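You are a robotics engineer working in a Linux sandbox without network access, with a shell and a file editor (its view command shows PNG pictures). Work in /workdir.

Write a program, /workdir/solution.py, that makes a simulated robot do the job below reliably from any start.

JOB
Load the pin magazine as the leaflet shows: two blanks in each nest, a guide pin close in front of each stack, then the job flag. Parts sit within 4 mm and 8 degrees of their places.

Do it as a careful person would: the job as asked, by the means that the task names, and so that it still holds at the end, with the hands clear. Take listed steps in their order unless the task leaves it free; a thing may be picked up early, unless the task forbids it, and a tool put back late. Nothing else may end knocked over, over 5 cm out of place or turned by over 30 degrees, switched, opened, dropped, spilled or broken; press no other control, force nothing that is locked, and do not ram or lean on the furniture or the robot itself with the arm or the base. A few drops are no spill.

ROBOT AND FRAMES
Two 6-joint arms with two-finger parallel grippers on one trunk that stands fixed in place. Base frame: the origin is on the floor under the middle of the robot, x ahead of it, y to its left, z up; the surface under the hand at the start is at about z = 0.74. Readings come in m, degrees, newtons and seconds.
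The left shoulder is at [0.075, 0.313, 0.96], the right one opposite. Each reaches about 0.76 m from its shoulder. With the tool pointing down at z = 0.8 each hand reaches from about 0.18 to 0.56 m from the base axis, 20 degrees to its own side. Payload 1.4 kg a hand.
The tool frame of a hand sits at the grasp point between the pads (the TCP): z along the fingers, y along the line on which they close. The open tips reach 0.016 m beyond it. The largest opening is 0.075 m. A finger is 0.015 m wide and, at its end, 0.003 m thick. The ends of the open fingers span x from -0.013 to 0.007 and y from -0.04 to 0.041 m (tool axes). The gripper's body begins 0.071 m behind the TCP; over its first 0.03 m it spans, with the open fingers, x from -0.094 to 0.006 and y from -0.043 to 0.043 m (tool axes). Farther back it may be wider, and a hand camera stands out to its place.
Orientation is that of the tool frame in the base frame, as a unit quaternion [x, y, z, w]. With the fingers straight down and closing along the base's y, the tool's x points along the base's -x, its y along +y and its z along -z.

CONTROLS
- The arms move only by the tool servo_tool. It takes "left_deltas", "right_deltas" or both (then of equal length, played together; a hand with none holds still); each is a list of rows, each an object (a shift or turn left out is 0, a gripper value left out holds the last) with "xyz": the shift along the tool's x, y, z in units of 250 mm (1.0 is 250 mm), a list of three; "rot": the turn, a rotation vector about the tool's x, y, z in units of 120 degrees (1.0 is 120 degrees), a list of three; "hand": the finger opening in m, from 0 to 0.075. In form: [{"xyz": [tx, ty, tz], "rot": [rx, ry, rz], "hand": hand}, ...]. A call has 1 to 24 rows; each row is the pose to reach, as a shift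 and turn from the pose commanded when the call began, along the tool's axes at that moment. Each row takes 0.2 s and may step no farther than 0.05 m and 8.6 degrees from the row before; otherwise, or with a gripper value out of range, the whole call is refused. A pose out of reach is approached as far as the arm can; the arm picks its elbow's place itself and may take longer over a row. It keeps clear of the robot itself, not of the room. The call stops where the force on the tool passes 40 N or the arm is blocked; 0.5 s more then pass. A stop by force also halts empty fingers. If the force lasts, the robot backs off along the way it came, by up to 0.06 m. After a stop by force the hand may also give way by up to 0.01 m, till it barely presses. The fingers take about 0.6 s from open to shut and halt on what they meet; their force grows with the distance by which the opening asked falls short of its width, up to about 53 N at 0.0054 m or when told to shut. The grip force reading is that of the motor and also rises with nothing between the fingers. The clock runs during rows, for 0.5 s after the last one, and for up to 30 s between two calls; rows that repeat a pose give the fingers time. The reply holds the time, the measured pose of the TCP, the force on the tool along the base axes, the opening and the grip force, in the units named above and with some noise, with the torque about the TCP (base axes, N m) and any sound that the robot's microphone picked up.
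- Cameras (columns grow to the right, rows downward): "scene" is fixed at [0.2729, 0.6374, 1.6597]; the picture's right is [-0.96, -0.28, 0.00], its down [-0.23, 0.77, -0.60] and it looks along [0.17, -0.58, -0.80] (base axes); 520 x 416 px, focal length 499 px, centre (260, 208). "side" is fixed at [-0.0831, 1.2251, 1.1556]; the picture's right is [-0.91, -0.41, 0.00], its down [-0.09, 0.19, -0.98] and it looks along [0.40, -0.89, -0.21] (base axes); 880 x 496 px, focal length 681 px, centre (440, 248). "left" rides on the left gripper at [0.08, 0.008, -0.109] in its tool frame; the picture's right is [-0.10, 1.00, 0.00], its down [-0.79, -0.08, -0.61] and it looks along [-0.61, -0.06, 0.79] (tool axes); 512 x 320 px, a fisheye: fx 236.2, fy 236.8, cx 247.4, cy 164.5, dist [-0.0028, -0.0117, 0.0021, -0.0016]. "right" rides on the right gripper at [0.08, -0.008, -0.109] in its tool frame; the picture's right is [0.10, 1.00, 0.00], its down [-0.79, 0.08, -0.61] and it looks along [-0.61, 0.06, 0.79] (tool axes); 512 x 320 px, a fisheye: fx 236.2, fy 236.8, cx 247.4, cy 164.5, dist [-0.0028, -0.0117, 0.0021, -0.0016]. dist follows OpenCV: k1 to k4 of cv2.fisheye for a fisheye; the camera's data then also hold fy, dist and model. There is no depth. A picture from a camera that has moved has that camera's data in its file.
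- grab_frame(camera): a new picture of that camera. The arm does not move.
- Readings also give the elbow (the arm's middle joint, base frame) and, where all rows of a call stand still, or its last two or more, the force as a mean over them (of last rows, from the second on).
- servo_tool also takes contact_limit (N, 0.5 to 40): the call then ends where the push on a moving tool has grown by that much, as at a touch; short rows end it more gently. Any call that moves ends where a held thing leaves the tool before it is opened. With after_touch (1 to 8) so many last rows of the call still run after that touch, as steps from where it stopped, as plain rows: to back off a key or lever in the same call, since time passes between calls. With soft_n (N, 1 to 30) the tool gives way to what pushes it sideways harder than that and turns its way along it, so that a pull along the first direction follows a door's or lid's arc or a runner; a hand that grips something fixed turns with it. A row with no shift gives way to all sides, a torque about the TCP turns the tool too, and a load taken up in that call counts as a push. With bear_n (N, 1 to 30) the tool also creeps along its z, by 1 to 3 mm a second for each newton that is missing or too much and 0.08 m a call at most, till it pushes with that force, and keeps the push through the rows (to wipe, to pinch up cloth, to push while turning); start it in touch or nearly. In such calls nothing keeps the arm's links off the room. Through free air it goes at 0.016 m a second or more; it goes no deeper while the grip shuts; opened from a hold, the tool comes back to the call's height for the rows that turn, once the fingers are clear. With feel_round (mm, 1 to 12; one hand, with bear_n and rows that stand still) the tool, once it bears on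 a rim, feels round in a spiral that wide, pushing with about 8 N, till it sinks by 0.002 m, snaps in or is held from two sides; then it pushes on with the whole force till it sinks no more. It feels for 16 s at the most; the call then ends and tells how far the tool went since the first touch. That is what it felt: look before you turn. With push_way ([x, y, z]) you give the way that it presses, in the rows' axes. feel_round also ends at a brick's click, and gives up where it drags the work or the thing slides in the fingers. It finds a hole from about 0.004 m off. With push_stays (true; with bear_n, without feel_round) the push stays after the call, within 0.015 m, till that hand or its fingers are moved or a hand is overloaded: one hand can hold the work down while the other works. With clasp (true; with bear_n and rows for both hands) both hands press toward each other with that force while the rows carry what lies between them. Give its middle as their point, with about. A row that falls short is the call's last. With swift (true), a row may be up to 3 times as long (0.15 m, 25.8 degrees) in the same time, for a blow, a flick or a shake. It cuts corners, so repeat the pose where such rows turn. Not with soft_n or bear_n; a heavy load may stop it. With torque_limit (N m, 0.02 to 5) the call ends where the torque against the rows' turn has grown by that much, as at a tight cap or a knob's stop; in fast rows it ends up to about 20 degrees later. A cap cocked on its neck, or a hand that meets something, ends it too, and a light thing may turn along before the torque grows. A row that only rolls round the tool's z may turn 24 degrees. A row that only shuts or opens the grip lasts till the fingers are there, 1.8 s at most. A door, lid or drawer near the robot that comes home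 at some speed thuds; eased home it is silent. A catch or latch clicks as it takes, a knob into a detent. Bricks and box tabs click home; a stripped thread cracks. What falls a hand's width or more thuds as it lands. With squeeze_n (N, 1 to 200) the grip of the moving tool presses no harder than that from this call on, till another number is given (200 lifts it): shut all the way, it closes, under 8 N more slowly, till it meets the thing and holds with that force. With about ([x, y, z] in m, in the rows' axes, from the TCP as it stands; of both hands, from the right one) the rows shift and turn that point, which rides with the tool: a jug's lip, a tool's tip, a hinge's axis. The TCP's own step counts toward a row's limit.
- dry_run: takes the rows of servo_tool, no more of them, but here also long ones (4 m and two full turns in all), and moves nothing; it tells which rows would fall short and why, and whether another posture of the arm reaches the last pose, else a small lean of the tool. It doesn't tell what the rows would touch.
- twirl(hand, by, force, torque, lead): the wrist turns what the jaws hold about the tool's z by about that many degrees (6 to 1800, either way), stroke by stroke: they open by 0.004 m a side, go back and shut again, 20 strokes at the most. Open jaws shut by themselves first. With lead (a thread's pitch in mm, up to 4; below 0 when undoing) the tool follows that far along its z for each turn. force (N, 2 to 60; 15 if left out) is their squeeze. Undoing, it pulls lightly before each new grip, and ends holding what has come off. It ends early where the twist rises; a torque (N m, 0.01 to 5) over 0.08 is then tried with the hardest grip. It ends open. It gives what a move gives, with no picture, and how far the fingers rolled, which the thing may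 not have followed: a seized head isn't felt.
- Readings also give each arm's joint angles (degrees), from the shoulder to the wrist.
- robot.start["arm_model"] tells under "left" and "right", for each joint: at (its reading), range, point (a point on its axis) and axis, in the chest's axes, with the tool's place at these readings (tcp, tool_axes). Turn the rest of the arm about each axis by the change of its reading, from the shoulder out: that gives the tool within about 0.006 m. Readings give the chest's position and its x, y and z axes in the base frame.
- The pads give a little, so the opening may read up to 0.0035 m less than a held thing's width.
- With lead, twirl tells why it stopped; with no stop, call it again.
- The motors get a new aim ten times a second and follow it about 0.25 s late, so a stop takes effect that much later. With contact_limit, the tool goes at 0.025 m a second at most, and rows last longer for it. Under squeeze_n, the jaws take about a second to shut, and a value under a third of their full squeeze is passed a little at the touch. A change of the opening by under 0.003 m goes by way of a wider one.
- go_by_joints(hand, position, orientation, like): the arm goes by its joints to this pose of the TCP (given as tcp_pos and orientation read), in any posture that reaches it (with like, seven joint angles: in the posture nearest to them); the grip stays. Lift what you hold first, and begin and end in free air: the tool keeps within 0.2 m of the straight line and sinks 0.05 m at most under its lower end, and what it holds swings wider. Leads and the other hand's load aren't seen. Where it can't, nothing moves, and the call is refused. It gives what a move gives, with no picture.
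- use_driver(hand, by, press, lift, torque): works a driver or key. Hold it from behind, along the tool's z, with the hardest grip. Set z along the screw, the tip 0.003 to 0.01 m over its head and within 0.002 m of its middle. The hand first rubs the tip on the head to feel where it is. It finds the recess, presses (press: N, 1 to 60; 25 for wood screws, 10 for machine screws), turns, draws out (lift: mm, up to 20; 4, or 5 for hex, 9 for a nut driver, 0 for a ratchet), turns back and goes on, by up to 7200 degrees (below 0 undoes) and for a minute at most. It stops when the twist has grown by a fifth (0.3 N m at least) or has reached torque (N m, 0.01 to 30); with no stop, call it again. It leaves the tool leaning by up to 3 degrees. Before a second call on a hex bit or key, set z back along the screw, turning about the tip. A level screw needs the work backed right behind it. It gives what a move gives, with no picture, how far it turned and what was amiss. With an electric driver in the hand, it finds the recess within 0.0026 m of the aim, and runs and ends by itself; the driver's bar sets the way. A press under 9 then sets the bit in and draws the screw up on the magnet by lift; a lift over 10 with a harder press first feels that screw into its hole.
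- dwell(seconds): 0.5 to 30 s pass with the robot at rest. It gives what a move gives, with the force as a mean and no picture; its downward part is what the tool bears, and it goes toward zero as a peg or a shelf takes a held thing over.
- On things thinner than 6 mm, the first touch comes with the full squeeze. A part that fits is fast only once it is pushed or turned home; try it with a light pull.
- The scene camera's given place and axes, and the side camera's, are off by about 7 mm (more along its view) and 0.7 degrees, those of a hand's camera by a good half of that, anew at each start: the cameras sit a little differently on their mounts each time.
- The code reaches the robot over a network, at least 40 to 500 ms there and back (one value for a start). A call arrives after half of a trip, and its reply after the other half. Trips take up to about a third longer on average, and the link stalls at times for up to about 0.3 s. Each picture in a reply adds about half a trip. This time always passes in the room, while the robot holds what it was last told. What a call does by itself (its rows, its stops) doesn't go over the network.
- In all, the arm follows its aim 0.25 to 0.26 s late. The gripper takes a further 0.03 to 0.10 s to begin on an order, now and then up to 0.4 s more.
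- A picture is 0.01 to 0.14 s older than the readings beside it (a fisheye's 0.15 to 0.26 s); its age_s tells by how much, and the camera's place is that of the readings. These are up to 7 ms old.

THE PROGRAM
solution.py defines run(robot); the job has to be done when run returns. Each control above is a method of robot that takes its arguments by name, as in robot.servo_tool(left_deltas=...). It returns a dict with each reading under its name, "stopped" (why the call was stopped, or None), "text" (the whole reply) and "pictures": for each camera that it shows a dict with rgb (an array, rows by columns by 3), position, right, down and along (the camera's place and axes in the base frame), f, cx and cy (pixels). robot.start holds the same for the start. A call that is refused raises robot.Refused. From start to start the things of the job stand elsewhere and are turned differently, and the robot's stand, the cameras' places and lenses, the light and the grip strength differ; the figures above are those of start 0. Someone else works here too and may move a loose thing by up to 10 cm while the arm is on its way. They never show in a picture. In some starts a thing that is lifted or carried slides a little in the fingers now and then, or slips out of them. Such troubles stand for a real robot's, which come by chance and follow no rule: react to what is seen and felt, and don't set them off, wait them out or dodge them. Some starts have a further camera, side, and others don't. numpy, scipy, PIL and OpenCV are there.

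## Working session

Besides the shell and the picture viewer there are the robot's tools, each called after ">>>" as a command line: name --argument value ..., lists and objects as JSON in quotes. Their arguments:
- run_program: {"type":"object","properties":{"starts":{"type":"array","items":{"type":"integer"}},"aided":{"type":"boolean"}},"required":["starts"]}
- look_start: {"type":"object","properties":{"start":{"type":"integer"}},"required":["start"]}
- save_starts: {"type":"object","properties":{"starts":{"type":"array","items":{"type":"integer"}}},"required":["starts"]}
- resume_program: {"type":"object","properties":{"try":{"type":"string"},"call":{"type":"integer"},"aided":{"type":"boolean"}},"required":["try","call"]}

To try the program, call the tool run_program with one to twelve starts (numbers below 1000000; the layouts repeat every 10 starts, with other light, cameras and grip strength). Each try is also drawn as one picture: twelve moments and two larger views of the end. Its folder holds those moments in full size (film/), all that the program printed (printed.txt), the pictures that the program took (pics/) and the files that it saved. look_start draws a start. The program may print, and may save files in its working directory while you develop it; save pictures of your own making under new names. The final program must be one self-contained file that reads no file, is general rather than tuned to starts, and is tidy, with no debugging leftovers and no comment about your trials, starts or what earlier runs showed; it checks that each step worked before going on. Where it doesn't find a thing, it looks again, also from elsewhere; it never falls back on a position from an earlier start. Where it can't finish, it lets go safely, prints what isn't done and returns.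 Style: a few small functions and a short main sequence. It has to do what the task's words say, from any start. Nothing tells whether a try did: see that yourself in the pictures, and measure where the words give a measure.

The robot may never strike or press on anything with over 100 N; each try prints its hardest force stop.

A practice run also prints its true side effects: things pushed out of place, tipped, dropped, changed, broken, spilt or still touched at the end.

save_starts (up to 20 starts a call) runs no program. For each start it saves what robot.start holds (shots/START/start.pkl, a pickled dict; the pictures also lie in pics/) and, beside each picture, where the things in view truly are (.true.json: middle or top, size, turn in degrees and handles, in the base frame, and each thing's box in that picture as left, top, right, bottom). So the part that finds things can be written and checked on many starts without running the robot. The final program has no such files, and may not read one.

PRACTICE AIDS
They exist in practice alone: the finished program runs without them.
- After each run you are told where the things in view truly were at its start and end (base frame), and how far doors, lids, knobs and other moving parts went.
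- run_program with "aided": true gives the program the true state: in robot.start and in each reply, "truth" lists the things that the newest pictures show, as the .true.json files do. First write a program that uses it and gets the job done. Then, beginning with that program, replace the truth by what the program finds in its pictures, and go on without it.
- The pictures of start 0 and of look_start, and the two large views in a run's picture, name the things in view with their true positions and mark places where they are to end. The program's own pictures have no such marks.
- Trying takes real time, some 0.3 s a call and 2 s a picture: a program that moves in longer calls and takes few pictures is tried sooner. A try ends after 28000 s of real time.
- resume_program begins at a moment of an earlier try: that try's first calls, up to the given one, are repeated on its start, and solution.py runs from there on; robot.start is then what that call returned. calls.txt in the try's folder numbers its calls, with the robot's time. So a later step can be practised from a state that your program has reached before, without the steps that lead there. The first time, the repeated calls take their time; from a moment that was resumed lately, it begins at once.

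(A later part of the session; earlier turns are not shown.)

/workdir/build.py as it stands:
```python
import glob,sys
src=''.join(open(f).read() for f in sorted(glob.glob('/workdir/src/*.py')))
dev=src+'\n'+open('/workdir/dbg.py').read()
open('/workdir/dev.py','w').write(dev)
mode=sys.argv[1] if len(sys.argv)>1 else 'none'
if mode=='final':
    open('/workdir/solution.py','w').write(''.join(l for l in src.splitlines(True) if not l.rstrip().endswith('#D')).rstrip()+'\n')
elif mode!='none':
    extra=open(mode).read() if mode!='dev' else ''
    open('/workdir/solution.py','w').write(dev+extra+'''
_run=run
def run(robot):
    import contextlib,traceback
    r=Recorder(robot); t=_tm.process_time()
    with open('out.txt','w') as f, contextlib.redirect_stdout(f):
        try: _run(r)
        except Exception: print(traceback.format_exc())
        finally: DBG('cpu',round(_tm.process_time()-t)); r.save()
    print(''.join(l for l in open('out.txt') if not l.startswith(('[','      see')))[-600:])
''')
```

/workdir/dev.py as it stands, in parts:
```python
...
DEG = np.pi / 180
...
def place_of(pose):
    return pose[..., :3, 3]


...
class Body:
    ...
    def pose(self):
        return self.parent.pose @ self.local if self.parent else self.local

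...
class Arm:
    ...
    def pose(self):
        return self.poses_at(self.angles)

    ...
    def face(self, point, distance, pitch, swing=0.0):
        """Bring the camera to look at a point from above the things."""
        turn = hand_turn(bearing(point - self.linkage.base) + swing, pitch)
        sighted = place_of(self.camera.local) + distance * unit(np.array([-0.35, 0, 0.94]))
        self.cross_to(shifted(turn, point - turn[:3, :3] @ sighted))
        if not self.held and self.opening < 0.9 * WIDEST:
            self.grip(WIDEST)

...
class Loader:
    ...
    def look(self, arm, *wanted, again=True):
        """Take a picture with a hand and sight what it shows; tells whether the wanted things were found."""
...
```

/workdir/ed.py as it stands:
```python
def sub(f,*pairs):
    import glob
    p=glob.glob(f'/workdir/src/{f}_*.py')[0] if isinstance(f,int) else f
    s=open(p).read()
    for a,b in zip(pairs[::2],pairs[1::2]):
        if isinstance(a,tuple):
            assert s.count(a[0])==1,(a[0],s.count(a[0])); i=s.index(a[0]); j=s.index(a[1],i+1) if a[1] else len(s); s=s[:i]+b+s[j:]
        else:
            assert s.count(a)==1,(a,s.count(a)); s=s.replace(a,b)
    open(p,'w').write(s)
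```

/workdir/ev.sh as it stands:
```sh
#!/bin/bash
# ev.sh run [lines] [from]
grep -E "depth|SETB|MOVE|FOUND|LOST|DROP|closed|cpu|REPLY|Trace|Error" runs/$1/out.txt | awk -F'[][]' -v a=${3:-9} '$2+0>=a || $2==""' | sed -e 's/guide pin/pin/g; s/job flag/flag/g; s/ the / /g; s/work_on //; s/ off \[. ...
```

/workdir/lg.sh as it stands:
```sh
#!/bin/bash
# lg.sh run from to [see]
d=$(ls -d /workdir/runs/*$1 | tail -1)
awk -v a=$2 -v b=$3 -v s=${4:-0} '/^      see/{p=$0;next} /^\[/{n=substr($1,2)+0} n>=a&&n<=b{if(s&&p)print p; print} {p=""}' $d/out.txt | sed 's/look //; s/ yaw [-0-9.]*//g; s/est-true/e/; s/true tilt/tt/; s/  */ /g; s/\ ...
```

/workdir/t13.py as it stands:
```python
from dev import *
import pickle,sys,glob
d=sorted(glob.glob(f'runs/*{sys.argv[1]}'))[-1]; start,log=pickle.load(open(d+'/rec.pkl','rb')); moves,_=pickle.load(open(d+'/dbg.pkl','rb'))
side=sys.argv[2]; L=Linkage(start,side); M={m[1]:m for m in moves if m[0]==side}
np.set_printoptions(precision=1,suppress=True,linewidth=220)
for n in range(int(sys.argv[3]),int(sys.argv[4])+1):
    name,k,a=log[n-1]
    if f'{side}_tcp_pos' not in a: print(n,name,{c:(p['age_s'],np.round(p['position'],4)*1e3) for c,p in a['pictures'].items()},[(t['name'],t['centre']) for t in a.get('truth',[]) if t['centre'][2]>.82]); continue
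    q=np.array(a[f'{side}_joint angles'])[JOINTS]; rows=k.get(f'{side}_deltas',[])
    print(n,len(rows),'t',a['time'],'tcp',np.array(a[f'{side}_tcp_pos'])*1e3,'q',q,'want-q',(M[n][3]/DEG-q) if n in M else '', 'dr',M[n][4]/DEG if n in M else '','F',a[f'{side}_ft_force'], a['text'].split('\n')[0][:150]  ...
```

```bash
cd /workdir && for s in 74 44 54 4; do echo == $s; grep -E "nudged|SETB|MOVE|LOST|closed|FOUND" runs/032_start$s/out.txt | awk -F'[][]' '$2+0>20' | sed 's/  */ /g' | cut -c1-120; done; python t13.py 032_start74 right 50 90 | grep -v grab | cut -c1-150 | awk '{print}' | tail -22
```

```text
== 74
[28] MOVE a free spot right 4.2 pitch 45 spin -30 tip [-1.4 0. 12. ] off [0. 0. 0.]
[37] closed 0.0491 [-5.4 1. 1.1]
[53] MOVE nudge right 15.5 pitch 78 roll -58 [-22.7 -52.6 0. ]
[66] FOUND large blank est [417.1 125.4 16. ] tilt 0.0 yaw 72 | est-true [ 2.2 -2.7 -0. ] true tilt 0 yaw 92.0
[66] nudged [7. 1.5 0. ]
[66] MOVE nudge right 14.4 pitch 78 roll -58 [-22.6 -51.4 0. ]
[78] FOUND large blank est [458.2 91.1 16. ] tilt 0.0 yaw 72 | est-true [ 3.2 -5. -0. ] true tilt 0 yaw 100.0
[78] nudged [3.4 1.3 0. ]
[78] MOVE a free spot right 4.7 pitch 52 spin -60 tip [-0.5 0. 12. ] off [0. 0. 0.]
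[89] closed 0.0491 [-4.2 1.7 0.1]
[104] MOVE nudge right 12.8 pitch 78 roll 58 [-8.6 54.9 0. ]
[117] FOUND large blank est [402.7 104.2 16. ] tilt 0.0 yaw 72 | est-true [ 0.3 -1.7 -0. ] true tilt 0 yaw 97.0
[117] nudged [2.6 0.4 0. ]
[117] MOVE the lower blank of nest 4 right 3.7 pitch 59 spin 0 tip [ 0.6 0. 24. ] off [0. 0. 0.]
[130] closed 0.0488 [ 1.6 -0.2 0.7]
== 44
[29] MOVE a free spot right 4.2 pitch 45 spin -20 tip [-1.4 0. 12. ] off [0. 0. 0.]
[38] closed 0.0491 [-1.5 0.1 1.3]
[54] MOVE nudge right 15.0 pitch 78 roll -58 [-22.1 -52.1 0. ]
[68] FOUND large blank est [405.7 131.3 16. ] tilt 0.0 yaw 72 | est-true [ 1.9 -1.4 -0. ] true tilt 0 yaw 72.0
[68] nudged [ 8.2 12.6 0. ]
[68] MOVE nudge right 13.7 pitch 78 roll -58 [-30.9 -48.6 0. ]
[82] FOUND large blank est [442.1 82.8 16. ] tilt 0.0 yaw 72 | est-true [ 1.2 -2.1 -0. ] true tilt 0 yaw 94.0
[82] nudged [-4.1 -1. 0. ]
[82] MOVE the lower blank of nest 4 right 4.4 pitch 61 spin 0 tip [ 0.9 0. 24. ] off [0. 0. 0.]
[95] closed 0.0488 [-1.3 0.7 1.8]
[98] SETBACK work_on the right arm stopped: stopped in row 15 (right hand): the held thing left the tool; the commanded 
[99] SETBACK grip the large blank is no longer between the fingers
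[103] FOUND large blank est [257.1 28.6 16. ] tilt 0.0 yaw 72 | est-true [-0.8 -1.2 -0. ] true tilt 0 yaw 112.0
[103] MOVE the lower blank of nest 4 right 0.4 pitch 35 spin 0 tip [-2.6 0. 12. ] off [0. 0. 0.]
[112] closed 0.0493 [-2. 0.9 1.4]
== 54
[29] MOVE a free spot right 4.2 pitch 45 spin -20 tip [-1.4 0. 12. ] off [0. 0. 0.]
[37] closed 0.049 [-1.4 1.3 2.2]
[38] SETBACK work_on the right arm stopped: stopped in row 8 (right hand): the held thing left the tool; the commanded p
[39] SETBACK grip the large blank is no longer between the fingers
[44] FOUND large blank est [377.9 38.6 16. ] tilt 0.0 yaw 72 | est-true [ 0.9 -1.9 -0. ] true tilt 0 yaw 91.0
[44] MOVE a free spot right 4.2 pitch 45 spin -20 tip [-1.4 0. 12. ] off [0. 0. 0.]
[53] closed 0.0493 [-3.8 1. 0.5]
[69] MOVE nudge right 15.8 pitch 78 roll -58 [-18.6 -53. 0. ]
[83] FOUND large blank est [418.6 131.9 16. ] tilt 0.0 yaw 72 | est-true [ 2.8 -2.1 -0. ] true tilt 0 yaw 82.0
[83] nudged [8.6 2.4 0. ]
[83] MOVE nudge right 16.6 pitch 78 roll -58 [-26.4 -50.9 0. ]
[94] FOUND large blank est [459. 95.7 16. ] tilt 0.0 yaw 72 | est-true [ 2.2 -2.9 -0. ] true tilt 0 yaw 86.0
[94] nudged [4.5 1.2 0. ]
[94] MOVE a free spot right 4.8 pitch 52 spin 0 tip [-0.5 0. 12. ] off [0. 0. 0.]
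[103] closed 0.0493 [-2.9 0.6 1.9]
[117] MOVE nudge right 13.4 pitch 78 roll -58 [-35.2 -44.8 0. ]
[127] FOUND large blank est [493.2 48.2 16. ] tilt 0.0 yaw 72 | est-true [ 3.1 -3.9 -0. ] true tilt 0 yaw 92.0
[127] nudged [ 0.3 -2.4 0. ]
[127] MOVE the lower blank of nest 4 right 4.0 pitch 59 spin 0 tip [ 0.6 0. 20. ] off [0. 0. 0.]
[138] closed 0.0486 [ 7.5 -1.8 0.2]
== 4
[27] MOVE a free spot right 4.2 pitch 45 spin -20 tip [-1.4 0. 12. ] off [0. 0. 0.]
[33] LOST large blank
[33] FOUND large blank est [290.1 30.5 16. ] tilt 0.0 yaw 72 | est-true [ 0.7 -2.7 -0. ] true tilt 0 yaw 84.0
[33] SETBACK work_on the large blank is not where it was
[33] MOVE nudge right 15.7 pitch 78 roll -58 [-22.9 -52.5 0. ]
[46] FOUND large blank est [418. 124.3 16. ] tilt 0.0 yaw 72 | est-true [ 2.1 -3.4 -0. ] true tilt 0 yaw 89.0
[46] nudged [6.3 0.2 0. ]
[46] MOVE nudge right 14.5 pitch 78 roll -58 [-26.7 -49.2 0. ]
[59] FOUND large blank est [455.5 87.5 16. ] tilt 0.0 yaw 72 | est-true [ 1.1 -3.5 -0. ] true tilt 0 yaw 96.0
[59] nudged [3.4 2.1 0. ]
[59] MOVE a free spot right 4.4 pitch 52 spin -20 tip [-0.5 0. 12. ] off [0. 0. 0.]
[69] closed 0.049 [ 0.2 -0.5 0.1]
[85] MOVE nudge right 11.8 pitch 78 roll 58 [-8. 55. 0.]
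[95] FOUND large blank est [402.8 97.1 16. ] tilt 0.0 yaw 72 | est-true [ 0.4 -2.4 -0. ] true tilt 0 yaw 93.0
[95] nudged [ 0.9 -2.2 0. ]
[95] MOVE the lower blank of nest 4 right 3.3 pitch 59 spin 0 tip [ 0.6 0. 20. ] off [0. 0. 0.]
[109] closed 0.0488 [-2.3 0.3 0.3]
62 3 t 155.1 tcp [ 809.4 -365.8  780.3] q [ -1.6  97.1  22.  -14.6  92.4 -59.7] want-q [-0.   0.3 -2.   0.8  0.   0.1] dr [-0.1  0.4 -0.4 -0.  -0.1 -0
63 3 t 156.6 tcp [ 811.1 -366.4  786.3] q [ -1.6  97.2  21.1 -14.9  92.4 -59.7] want-q [ 0.  -0.2 -0.4  0.3 -0.  -0. ] dr [-0.1  0.6 -1.2  0.3 -0.1 -0
64 13 t 160.1 tcp [ 785.9 -415.5  789.4] q [ -1.5  96.4  23.6 -16.7 111.3 -59.7] want-q [-0.1  0.8 -2.4  1.9  1.2 -0. ] dr [-0.1  0.5 -1.4  0.5 -0.1 -
65 8 t 162.6 tcp [ 783.3 -414.8  821. ] q [ -1.5  86.6  35.9 -18.5 111.1 -59.7] want-q [-0.   0.2 -1.8  0.9  0.3 -0. ] dr [-0.1  0.5 -1.4  0.5 -0.1 -0
67 7 t 171.4 tcp [ 785.4 -415.   908.6] q [ -1.6  75.6  38.3 -10.2 111.1 -59.7] want-q [ 0.1 -1.   1.9 -0.6  0.  -0. ] dr [-0.1  0.7 -2.3  0.9 -0.  -0
68 8 t 173.8 tcp [ 801.2 -418.2  906.6] q [ -6.6  73.3  42.3 -12.2  87.6 -61. ] want-q [-0.  -0.6  1.4 -0.6 -0.2  0.1] dr [-0.1  0.2 -1.4  0.6 -0.  -0
69 3 t 175.3 tcp [ 801.1 -418.3  906.6] q [ -6.7  73.3  42.4 -12.2  87.6 -61. ] want-q  dr  F [4.8, -0.9, -1.5] time: 175.3
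71 7 t 178.4 tcp [ 802.2 -415.9  827.5] q [ -6.6  83.8  39.7 -20.3  87.  -60.8] want-q [ 0.   0.1  0.8 -0.5  0.3 -0. ] dr [-0.1 -0.1 -0.8  0.3 -0.1 -0
73 3 t 180.6 tcp [ 801.5 -416.1  826.8] q [ -6.6  83.6  40.7 -21.3  87.  -60.9] want-q [ 0.   0.1  0.5 -0.1  0.  -0. ] dr [-0.1  0.  -0.5  0.1  0.  -0
74 3 t 182.0 tcp [ 799.9 -416.2  823.1] q [ -6.7  83.4  41.3 -21.5  87.  -60.9] want-q [ 0.1  0.1  0.1  0.2  0.  -0. ] dr [-0.1  0.1 -0.2  0.   0.  -0
75 9 t 184.7 tcp [ 799.3 -415.4  791. ] q [ -6.5  89.1  36.7 -22.   87.3 -60.8] want-q [-0.1  0.1 -0.1 -0.1  0.   0. ] dr [-0.1  0.2 -0.2  0.1  0.  -0
76 13 t 188.2 tcp [ 774.1 -466.4  795.8] q [ -6.5  89.   36.7 -21.9 106.8 -60.6] want-q [-0.   0.1  0.  -0.1  0.5 -0.2] dr [-0.1  0.2 -0.3  0.1  0.1 -
77 8 t 190.7 tcp [ 773.1 -466.2  830.2] q [ -6.5  82.1  42.8 -20.8 106.6 -60.6] want-q [ 0.  -0.3 -0.5  0.6  0.2  0. ] dr [-0.1  0.2 -0.3  0.1  0.1 -0
79 6 t 204.9 tcp [ 771.8 -465.9  901.2] q [ -6.5  72.6  44.6 -12.1 106.7 -60.6] want-q [ 0.  -0.7  0.6 -1.  -0.1  0. ] dr [-0.1  0.1 -0.5  0.4  0.2 -0
80 14 t 208.6 tcp [ 689.2 -498.1  880.1] q [-19.2  61.5  46.5  21.8  81.4  -6.5] want-q [ 0.2  0.3  0.2 -0.4  0.   0.1] dr [-0.1 -0.2 -0.2  0.1  0.   
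81 3 t 210.3 tcp [ 689.2 -497.7  880.3] q [-19.2  61.5  46.6  21.7  81.4  -6. ] want-q  dr  F [-1.9, 1.3, 0.4] time: 210.3
83 7 t 213.4 tcp [ 692.1 -497.1  799.7] q [-19.1  67.9  52.8   9.1  81.4  -6.3] want-q [-0.   0.1  0.3 -0.1 -0.1 -0.1] dr [-0.  -0.1 -0.1 -0.1  0.   0
85 3 t 215.5 tcp [ 692.  -495.2  796.8] q [-19.1  68.1  52.9   8.9  80.4  -6.7] want-q [ 0.   0.1 -0.1  0.2  0.2 -0.1] dr [-0.   0.   0.  -0.2 -0.   0
86 6 t 217.6 tcp [ 690.2 -495.2  760.3] q [-19.   72.1  53.    5.4  81.2  -6.4] want-q [ 0.  -0.1  0.  -0.3  0.2 -0.1] dr [ 0.   0.  -0.  -0.1  0.1  0
87 3 t 219.1 tcp [ 692.1 -495.3  762.6] q [-19.   72.1  53.    4.9  80.7  -6.8] want-q [ 0.   0.  -0.3  0.5  0.1  0.1] dr [ 0.  -0.  -0.  -0.2  0.2 -0
89 3 t 221.4 tcp [ 692.2 -495.2  762.7] q [-19.   72.1  52.9   5.   80.7  -7. ] want-q  dr  F [-4.2, 1.7, 0.1] time: 221.4
90 8 t 223.9 tcp [ 690.6 -494.6  790.6] q [-19.   68.7  52.8   8.9  80.8  -6.9] want-q [ 0.  -0.6 -0.1  0.4 -0.1 -0.1] dr [ 0.  -0.8 -0.6 -1.5  0.1  0
```

```bash
cd /workdir && export OMP_NUM_THREADS=1 OPENBLAS_NUM_THREADS=1; ./ev.sh 031_start73 40 100 | grep -v closed; python t38.py base plain v | grep -v table | cut -c1-150
```

```text
[127] MOVE lower blank of nest 2 right 1.1 pitch 52 spin 0 tip [-0.5 0. 12. ]
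[154] MOVE lower blank of nest 2 right 1.6 slide pitch 52 spin 0 tip [-0.5 0. 12. ]
[174] MOVE lower blank of nest 3 right 4.0 pitch 56 spin -10 tip [ 0.1 0. 12. ]
[200] MOVE lower blank of nest 3 right 3.4 slide pitch 63 spin -10 tip [-4.8 0. 12. ]
[223] MOVE lower blank of nest 3 right 3.5 slide pitch 63 spin -10 tip [-4.8 0. 12. ]
[243] MOVE lower blank of nest 3 right 3.6 slide pitch 63 spin -10 tip [-4.8 0. 12. ]
[263] MOVE upper blank of nest 1 right 0.1 pitch 35 spin 0 tip [-2.6 0. 12. ]
[292] MOVE upper blank of nest 4 right 8.7 pitch 61 spin -30 tip [ 0.9 0. 24. ]
[320] MOVE upper blank of nest 2 right 1.1 pitch 52 spin 0 tip [-0.5 0. 12. ]
[344] MOVE upper blank of nest 3 right 4.7 pitch 59 spin -10 tip [ 0.6 0. 20. ]
[373] MOVE upper blank of nest 3 right 3.3 slide pitch 63 spin -10 tip [-4.8 0. 12. ]
[399] MOVE upper blank of nest 3 right 3.3 slide pitch 63 spin -10 tip [-4.8 0. 12. ]
[406] SETBACK small blank does not show clearly
[412] FOUND small blank est [43.2 19.7 72. ] tilt 0.0 yaw -0 | est-true [-0.4 -0.6 -0. ] true tilt 0 yaw -5.0
[412] MOVE pin of nest 1 left 1.4 pitch 35 spin -180 tip [-2.6 0. 77. ]
[432] depth -0.5 [-0.5 0.1 -4.5]
[434] depth -0.5 [ -0.4 -0.1 -11.7]
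[437] MOVE pin of nest 4 left 2.7 pitch 56 spin -150 tip [ 0.1 0. 77. ]
[460] depth -0.5 [-0.6 -0. -4.6]
[462] depth -0.5 [ -0.3 0.1 -10.7]
[465] MOVE pin of nest 2 left 1.5 pitch 35 spin -20 tip [-2.6 0. 77. ]
[489] depth -0.5 [-0.2 0.3 -7.3]
[491] depth -0.5 [ -0.2 0.5 -12.1]
[494] MOVE pin of nest 3 left 1.8 pitch 45 spin -170 tip [-1.4 0. 77. ]
73 399 mag True [-2.3 -0.  -0. ] [-3.9 -5.7 -0. ] sm!0.71/2.5/83 sm!0.76/1.9/86 sm0.71/2.6/83
77 219 mag True [ 0.7  5.8 -0. ] [ 0.7  4.1 -0. ] sm0.86/0.8/74
77 393 mag True [-2.   1.3 -0. ] [-2.5  4.  -0. ] sm!0.69/0.5/78 sm0.86/0.8/76
77 397 mag True [-2.6  3.8 -0. ] [-2.6  4.1 -0. ] sm0.84/0.4/76
77 404 held True [-0.5  4.5 -0.3] [-0.8  3.9 -0.4] sm0.83/1.0/82
['base'] held 245 found 0.99 err pct 50/90/98 [0.9 1.6 2.8] >3: 4 found&>4: 1 bias [-0.1  0.1  0.1]
['base'] mag 123 found 0.95 err pct 50/90/98 [1.2 3.1 4.5] >3: 15 found&>4: 4 bias [-0.2  0.5  0. ]
```

```bash
cd /workdir && export OMP_NUM_THREADS=1 OPENBLAS_NUM_THREADS=1; python ov.py 031_start73 200,223,373,399; ./lg.sh 031_start73 190 263 0 130 | grep -v closed; grep -h "final" runs/031_start73/out.txt | cut -c1-140 | sed 's/  */ /g'
```

```text
[190] right est [42. -1.7 52.8] tilt 6.9 | e [0.4 -0.5 -0.2] tt 7 F [0. -0.1 0.7]
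[195] right est [42.5 15.4 45.] tilt 7.1 | e [0.3 -0.6 0.] tt 7 F [0.8 0.4 -0.8]
[200] right est [41.1 21.8 40.] tilt 0.0 | e [-0.7 2.8 -0.] tt 0 F [3. 2.3 -1.4]
[200] MOVE the lower blank of nest 3 right 3.4 slide pitch 63 spin -10 tip [-4.8 0. 12.] off [-0. -0. 0.]
[204] right est [41.1 21.8 40.] tilt 0.0 | e [-0.7 2.8 -0.] tt 0 F [4.6 4. -0.2]
[206] right est [41. 20.8 40.] tilt 0.0 | e [-0.8 1.8 -0.] tt 0 F [0.2 -0.3 1.3]
[212] right est [41. 20.7 40.] tilt 0.0 | e [-0.8 1.7 -0.] tt 0 F [4.5 3.1 -1.3]
[216] right est [41.5 17.2 40.3] tilt 0.6 | e [0.3 1.3 0.3] tt 1 F [2.9 2.3 -3.2]
[218] right est [42.9 17.7 41.1] tilt 0.3 | e [-0.2 0.5 -0.9] tt 0 F [0.2 0.2 -0.8]
[223] right est [45.1 21.1 40.] tilt 0.0 | e [0.2 2.7 -0.] tt 0 F [4.9 4.3 -1.7]
[223] MOVE the lower blank of nest 3 right 3.5 slide pitch 63 spin -10 tip [-4.8 0. 12.] off [0. 0. 0.]
[227] right est [45.1 21.1 40.] tilt 0.0 | e [0.2 2.7 -0.] tt 0 F [-0.6 -1.2 0.]
[229] right est [44.8 20.3 40.] tilt 0.0 | e [-0.1 1.9 -0.] tt 0 F [-1.6 -1.3 1.8]
[231] right est [44.8 20.3 40.] tilt 0.0 | e [-0. 1.9 -0.] tt 0 F [-7.9 -4.6 1.5]
[238] right est [42.8 17.8 41.3] tilt 0.4 | e [0.7 0.8 0.3] tt 1 F [4.4 2.9 -3.2]
[243] right est [39.5 17.8 40.] tilt 0.0 | e [-1.6 0.9 -0.] tt 0 F [5.1 3.2 -1.]
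[243] MOVE the lower blank of nest 3 right 3.6 slide pitch 63 spin -10 tip [-4.8 0. 12.] off [-0. -0. 0.]
[247] right est [40.9 18. 40.] tilt 0.0 | e [-0.1 1.1 -0.] tt 0 F [4.7 2.9 -1.1]
[249] right est [39.6 17.6 40.] tilt 0.0 | e [-1.5 0.7 -0.] tt 0 F [-1.3 -0.2 2.1]
[254] right est [39.3 17.8 40.] tilt 0.0 | e [-1.8 0.9 -0.] tt 0 F [-0.9 -1.3 1.3]
[258] right est [41.9 18.6 42.1] tilt 0.5 | e [0. 0.6 -0.9] tt 0 F [-0.5 -1. 0.5]
[263] right est [44. 21.5 40.] tilt 0.0 | e [0.2 2.2 -0.] tt 0 F [4.1 2.4 -1.8]
[263] MOVE the upper blank of nest 1 right 0.1 pitch 35 spin 0 tip [-2.6 0. 12.] off [0. 0. 0.]
[563] final large blank est [-129.2 11.7 40. ] tilt 0.0 yaw -0 | est-true [-0.2 -0.5 -0. ] true tilt 0 yaw 88.0
[563] final small blank est [43.8 20. 40. ] tilt 0.0 yaw -0 | est-true [ 0.1 0.8 -0. ] true tilt 0 yaw 110.0
[563] final large blank est [129.2 11.2 40. ] tilt 0.0 yaw -0 | est-true [ 0.4 1.1 -0. ] true tilt 0 yaw -19.0
[563] final small blank est [-43.6 18.7 40. ] tilt 0.0 yaw -0 | est-true [ 0.5 -0.4 -0. ] true tilt 0 yaw 49.0
[563] final large blank est [128.4 10.8 72. ] tilt 0.0 yaw -0 | est-true [-0.4 -0.2 -0. ] true tilt 0 yaw 85.0
[563] final small blank est [-42.9 20. 72. ] tilt 0.0 yaw -0 | est-true [ 0.3 -0.1 -0. ] true tilt 0 yaw 154.0
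[563] final large blank est [-128.9 11.5 72. ] tilt 0.0 yaw -0 | est-true [ 0. -0.6 -0. ] true tilt 0 yaw 20.0
[563] final small blank est [43.3 20.1 72. ] tilt 0.0 yaw -0 | est-true [-0.3 -0.1 -0. ] true tilt 0 yaw -5.0
[563] final guide pin est [42.9 -5.6 51.6] tilt 0.3 yaw -0 | est-true [-0.2 -0.5 -0.4] true tilt 0 yaw 150.0
[563] final guide pin est [-43. -5.5 51.9] tilt 0.1 yaw -0 | est-true [-0.3 -0.5 -0.1] true tilt 0 yaw -60.0
[563] final guide pin est [128.7 -21.3 52. ] tilt 0.4 yaw 0 | est-true [-0.5 -0. -0. ] true tilt 0 yaw 160.0
[563] final guide pin est [-129.1 -21.2 51.9] tilt 0.3 yaw 0 | est-true [ 0.2 -0. -0.1] true tilt 0 yaw 141.0
[563] final job flag est [ -0.1 -34.9 41. ] tilt 0.2 yaw -1 | est-true [ 0.1 -0.6 -0. ] true tilt 0 yaw 0.0
```

View /workdir/v/a.png

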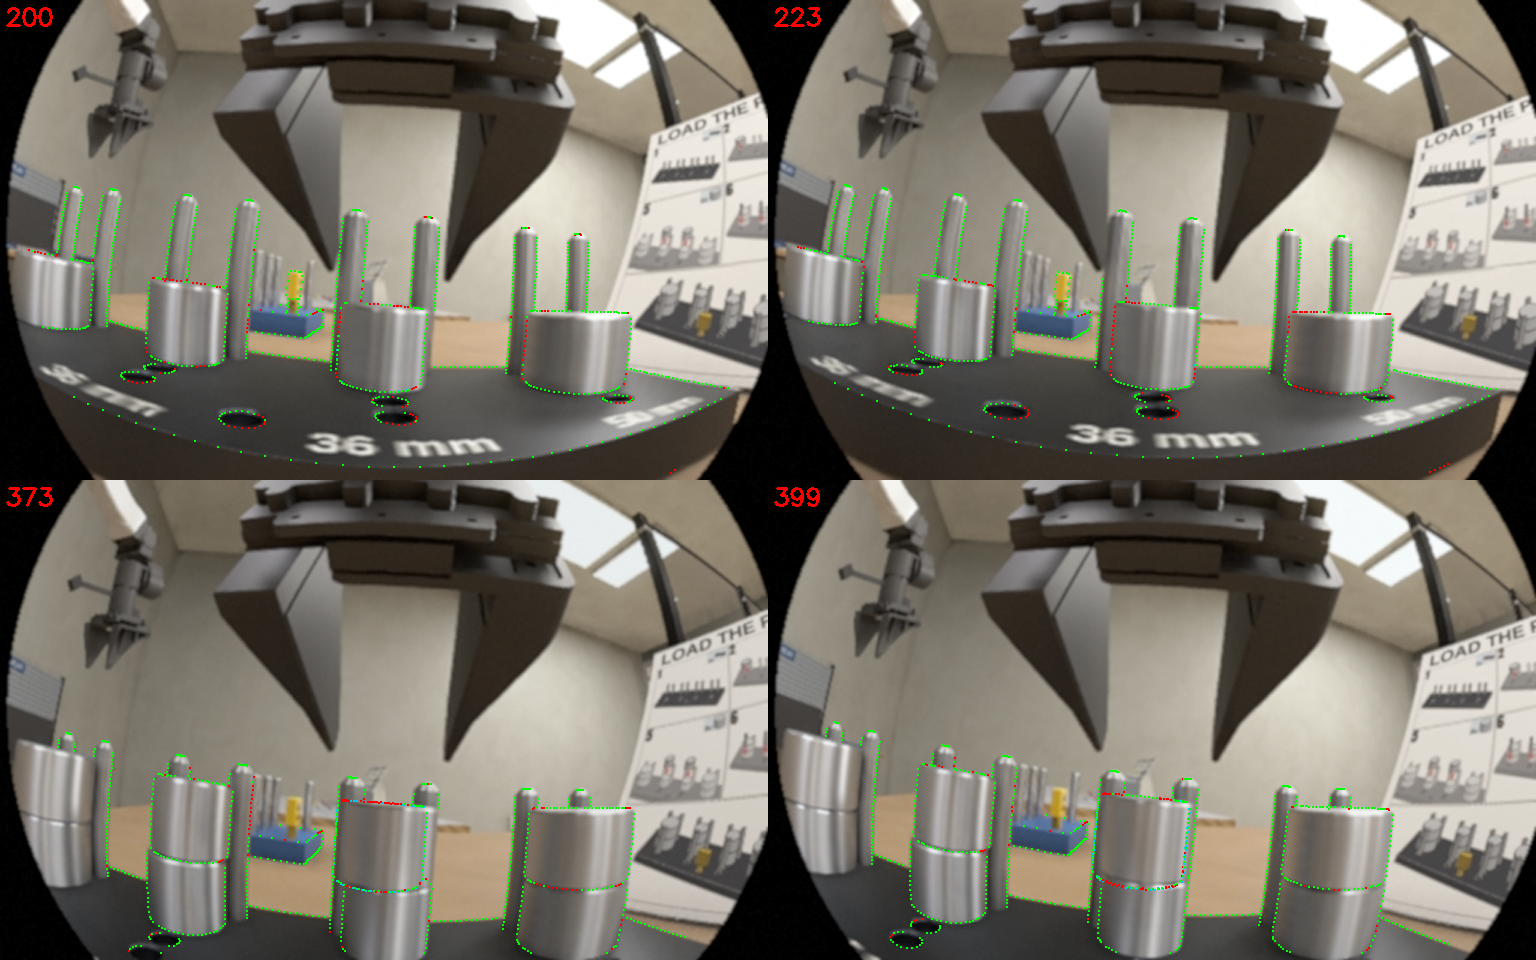

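```bash
cd /workdir && python - <<'E'
from ed import sub
sub(5,'''seat.parent.pose[:3, 1]), 0.008)
        self.look(arm, part)''','''seat.parent.pose[:3, 1]), 0.008)
        if stands and arm.pose[2, 2] > -0.65:  # a flat hand sees it only edge-on
            arm.face(place_of(part.pose), 0.24, 25 * DEG)
        self.look(arm, part)''')
E
python build.py dev; du -sh runs v; df -h . | tail -1
```

```text
6.7G	runs
478M	v
/dev/vda        252G  9.8G   72G  12% /
```

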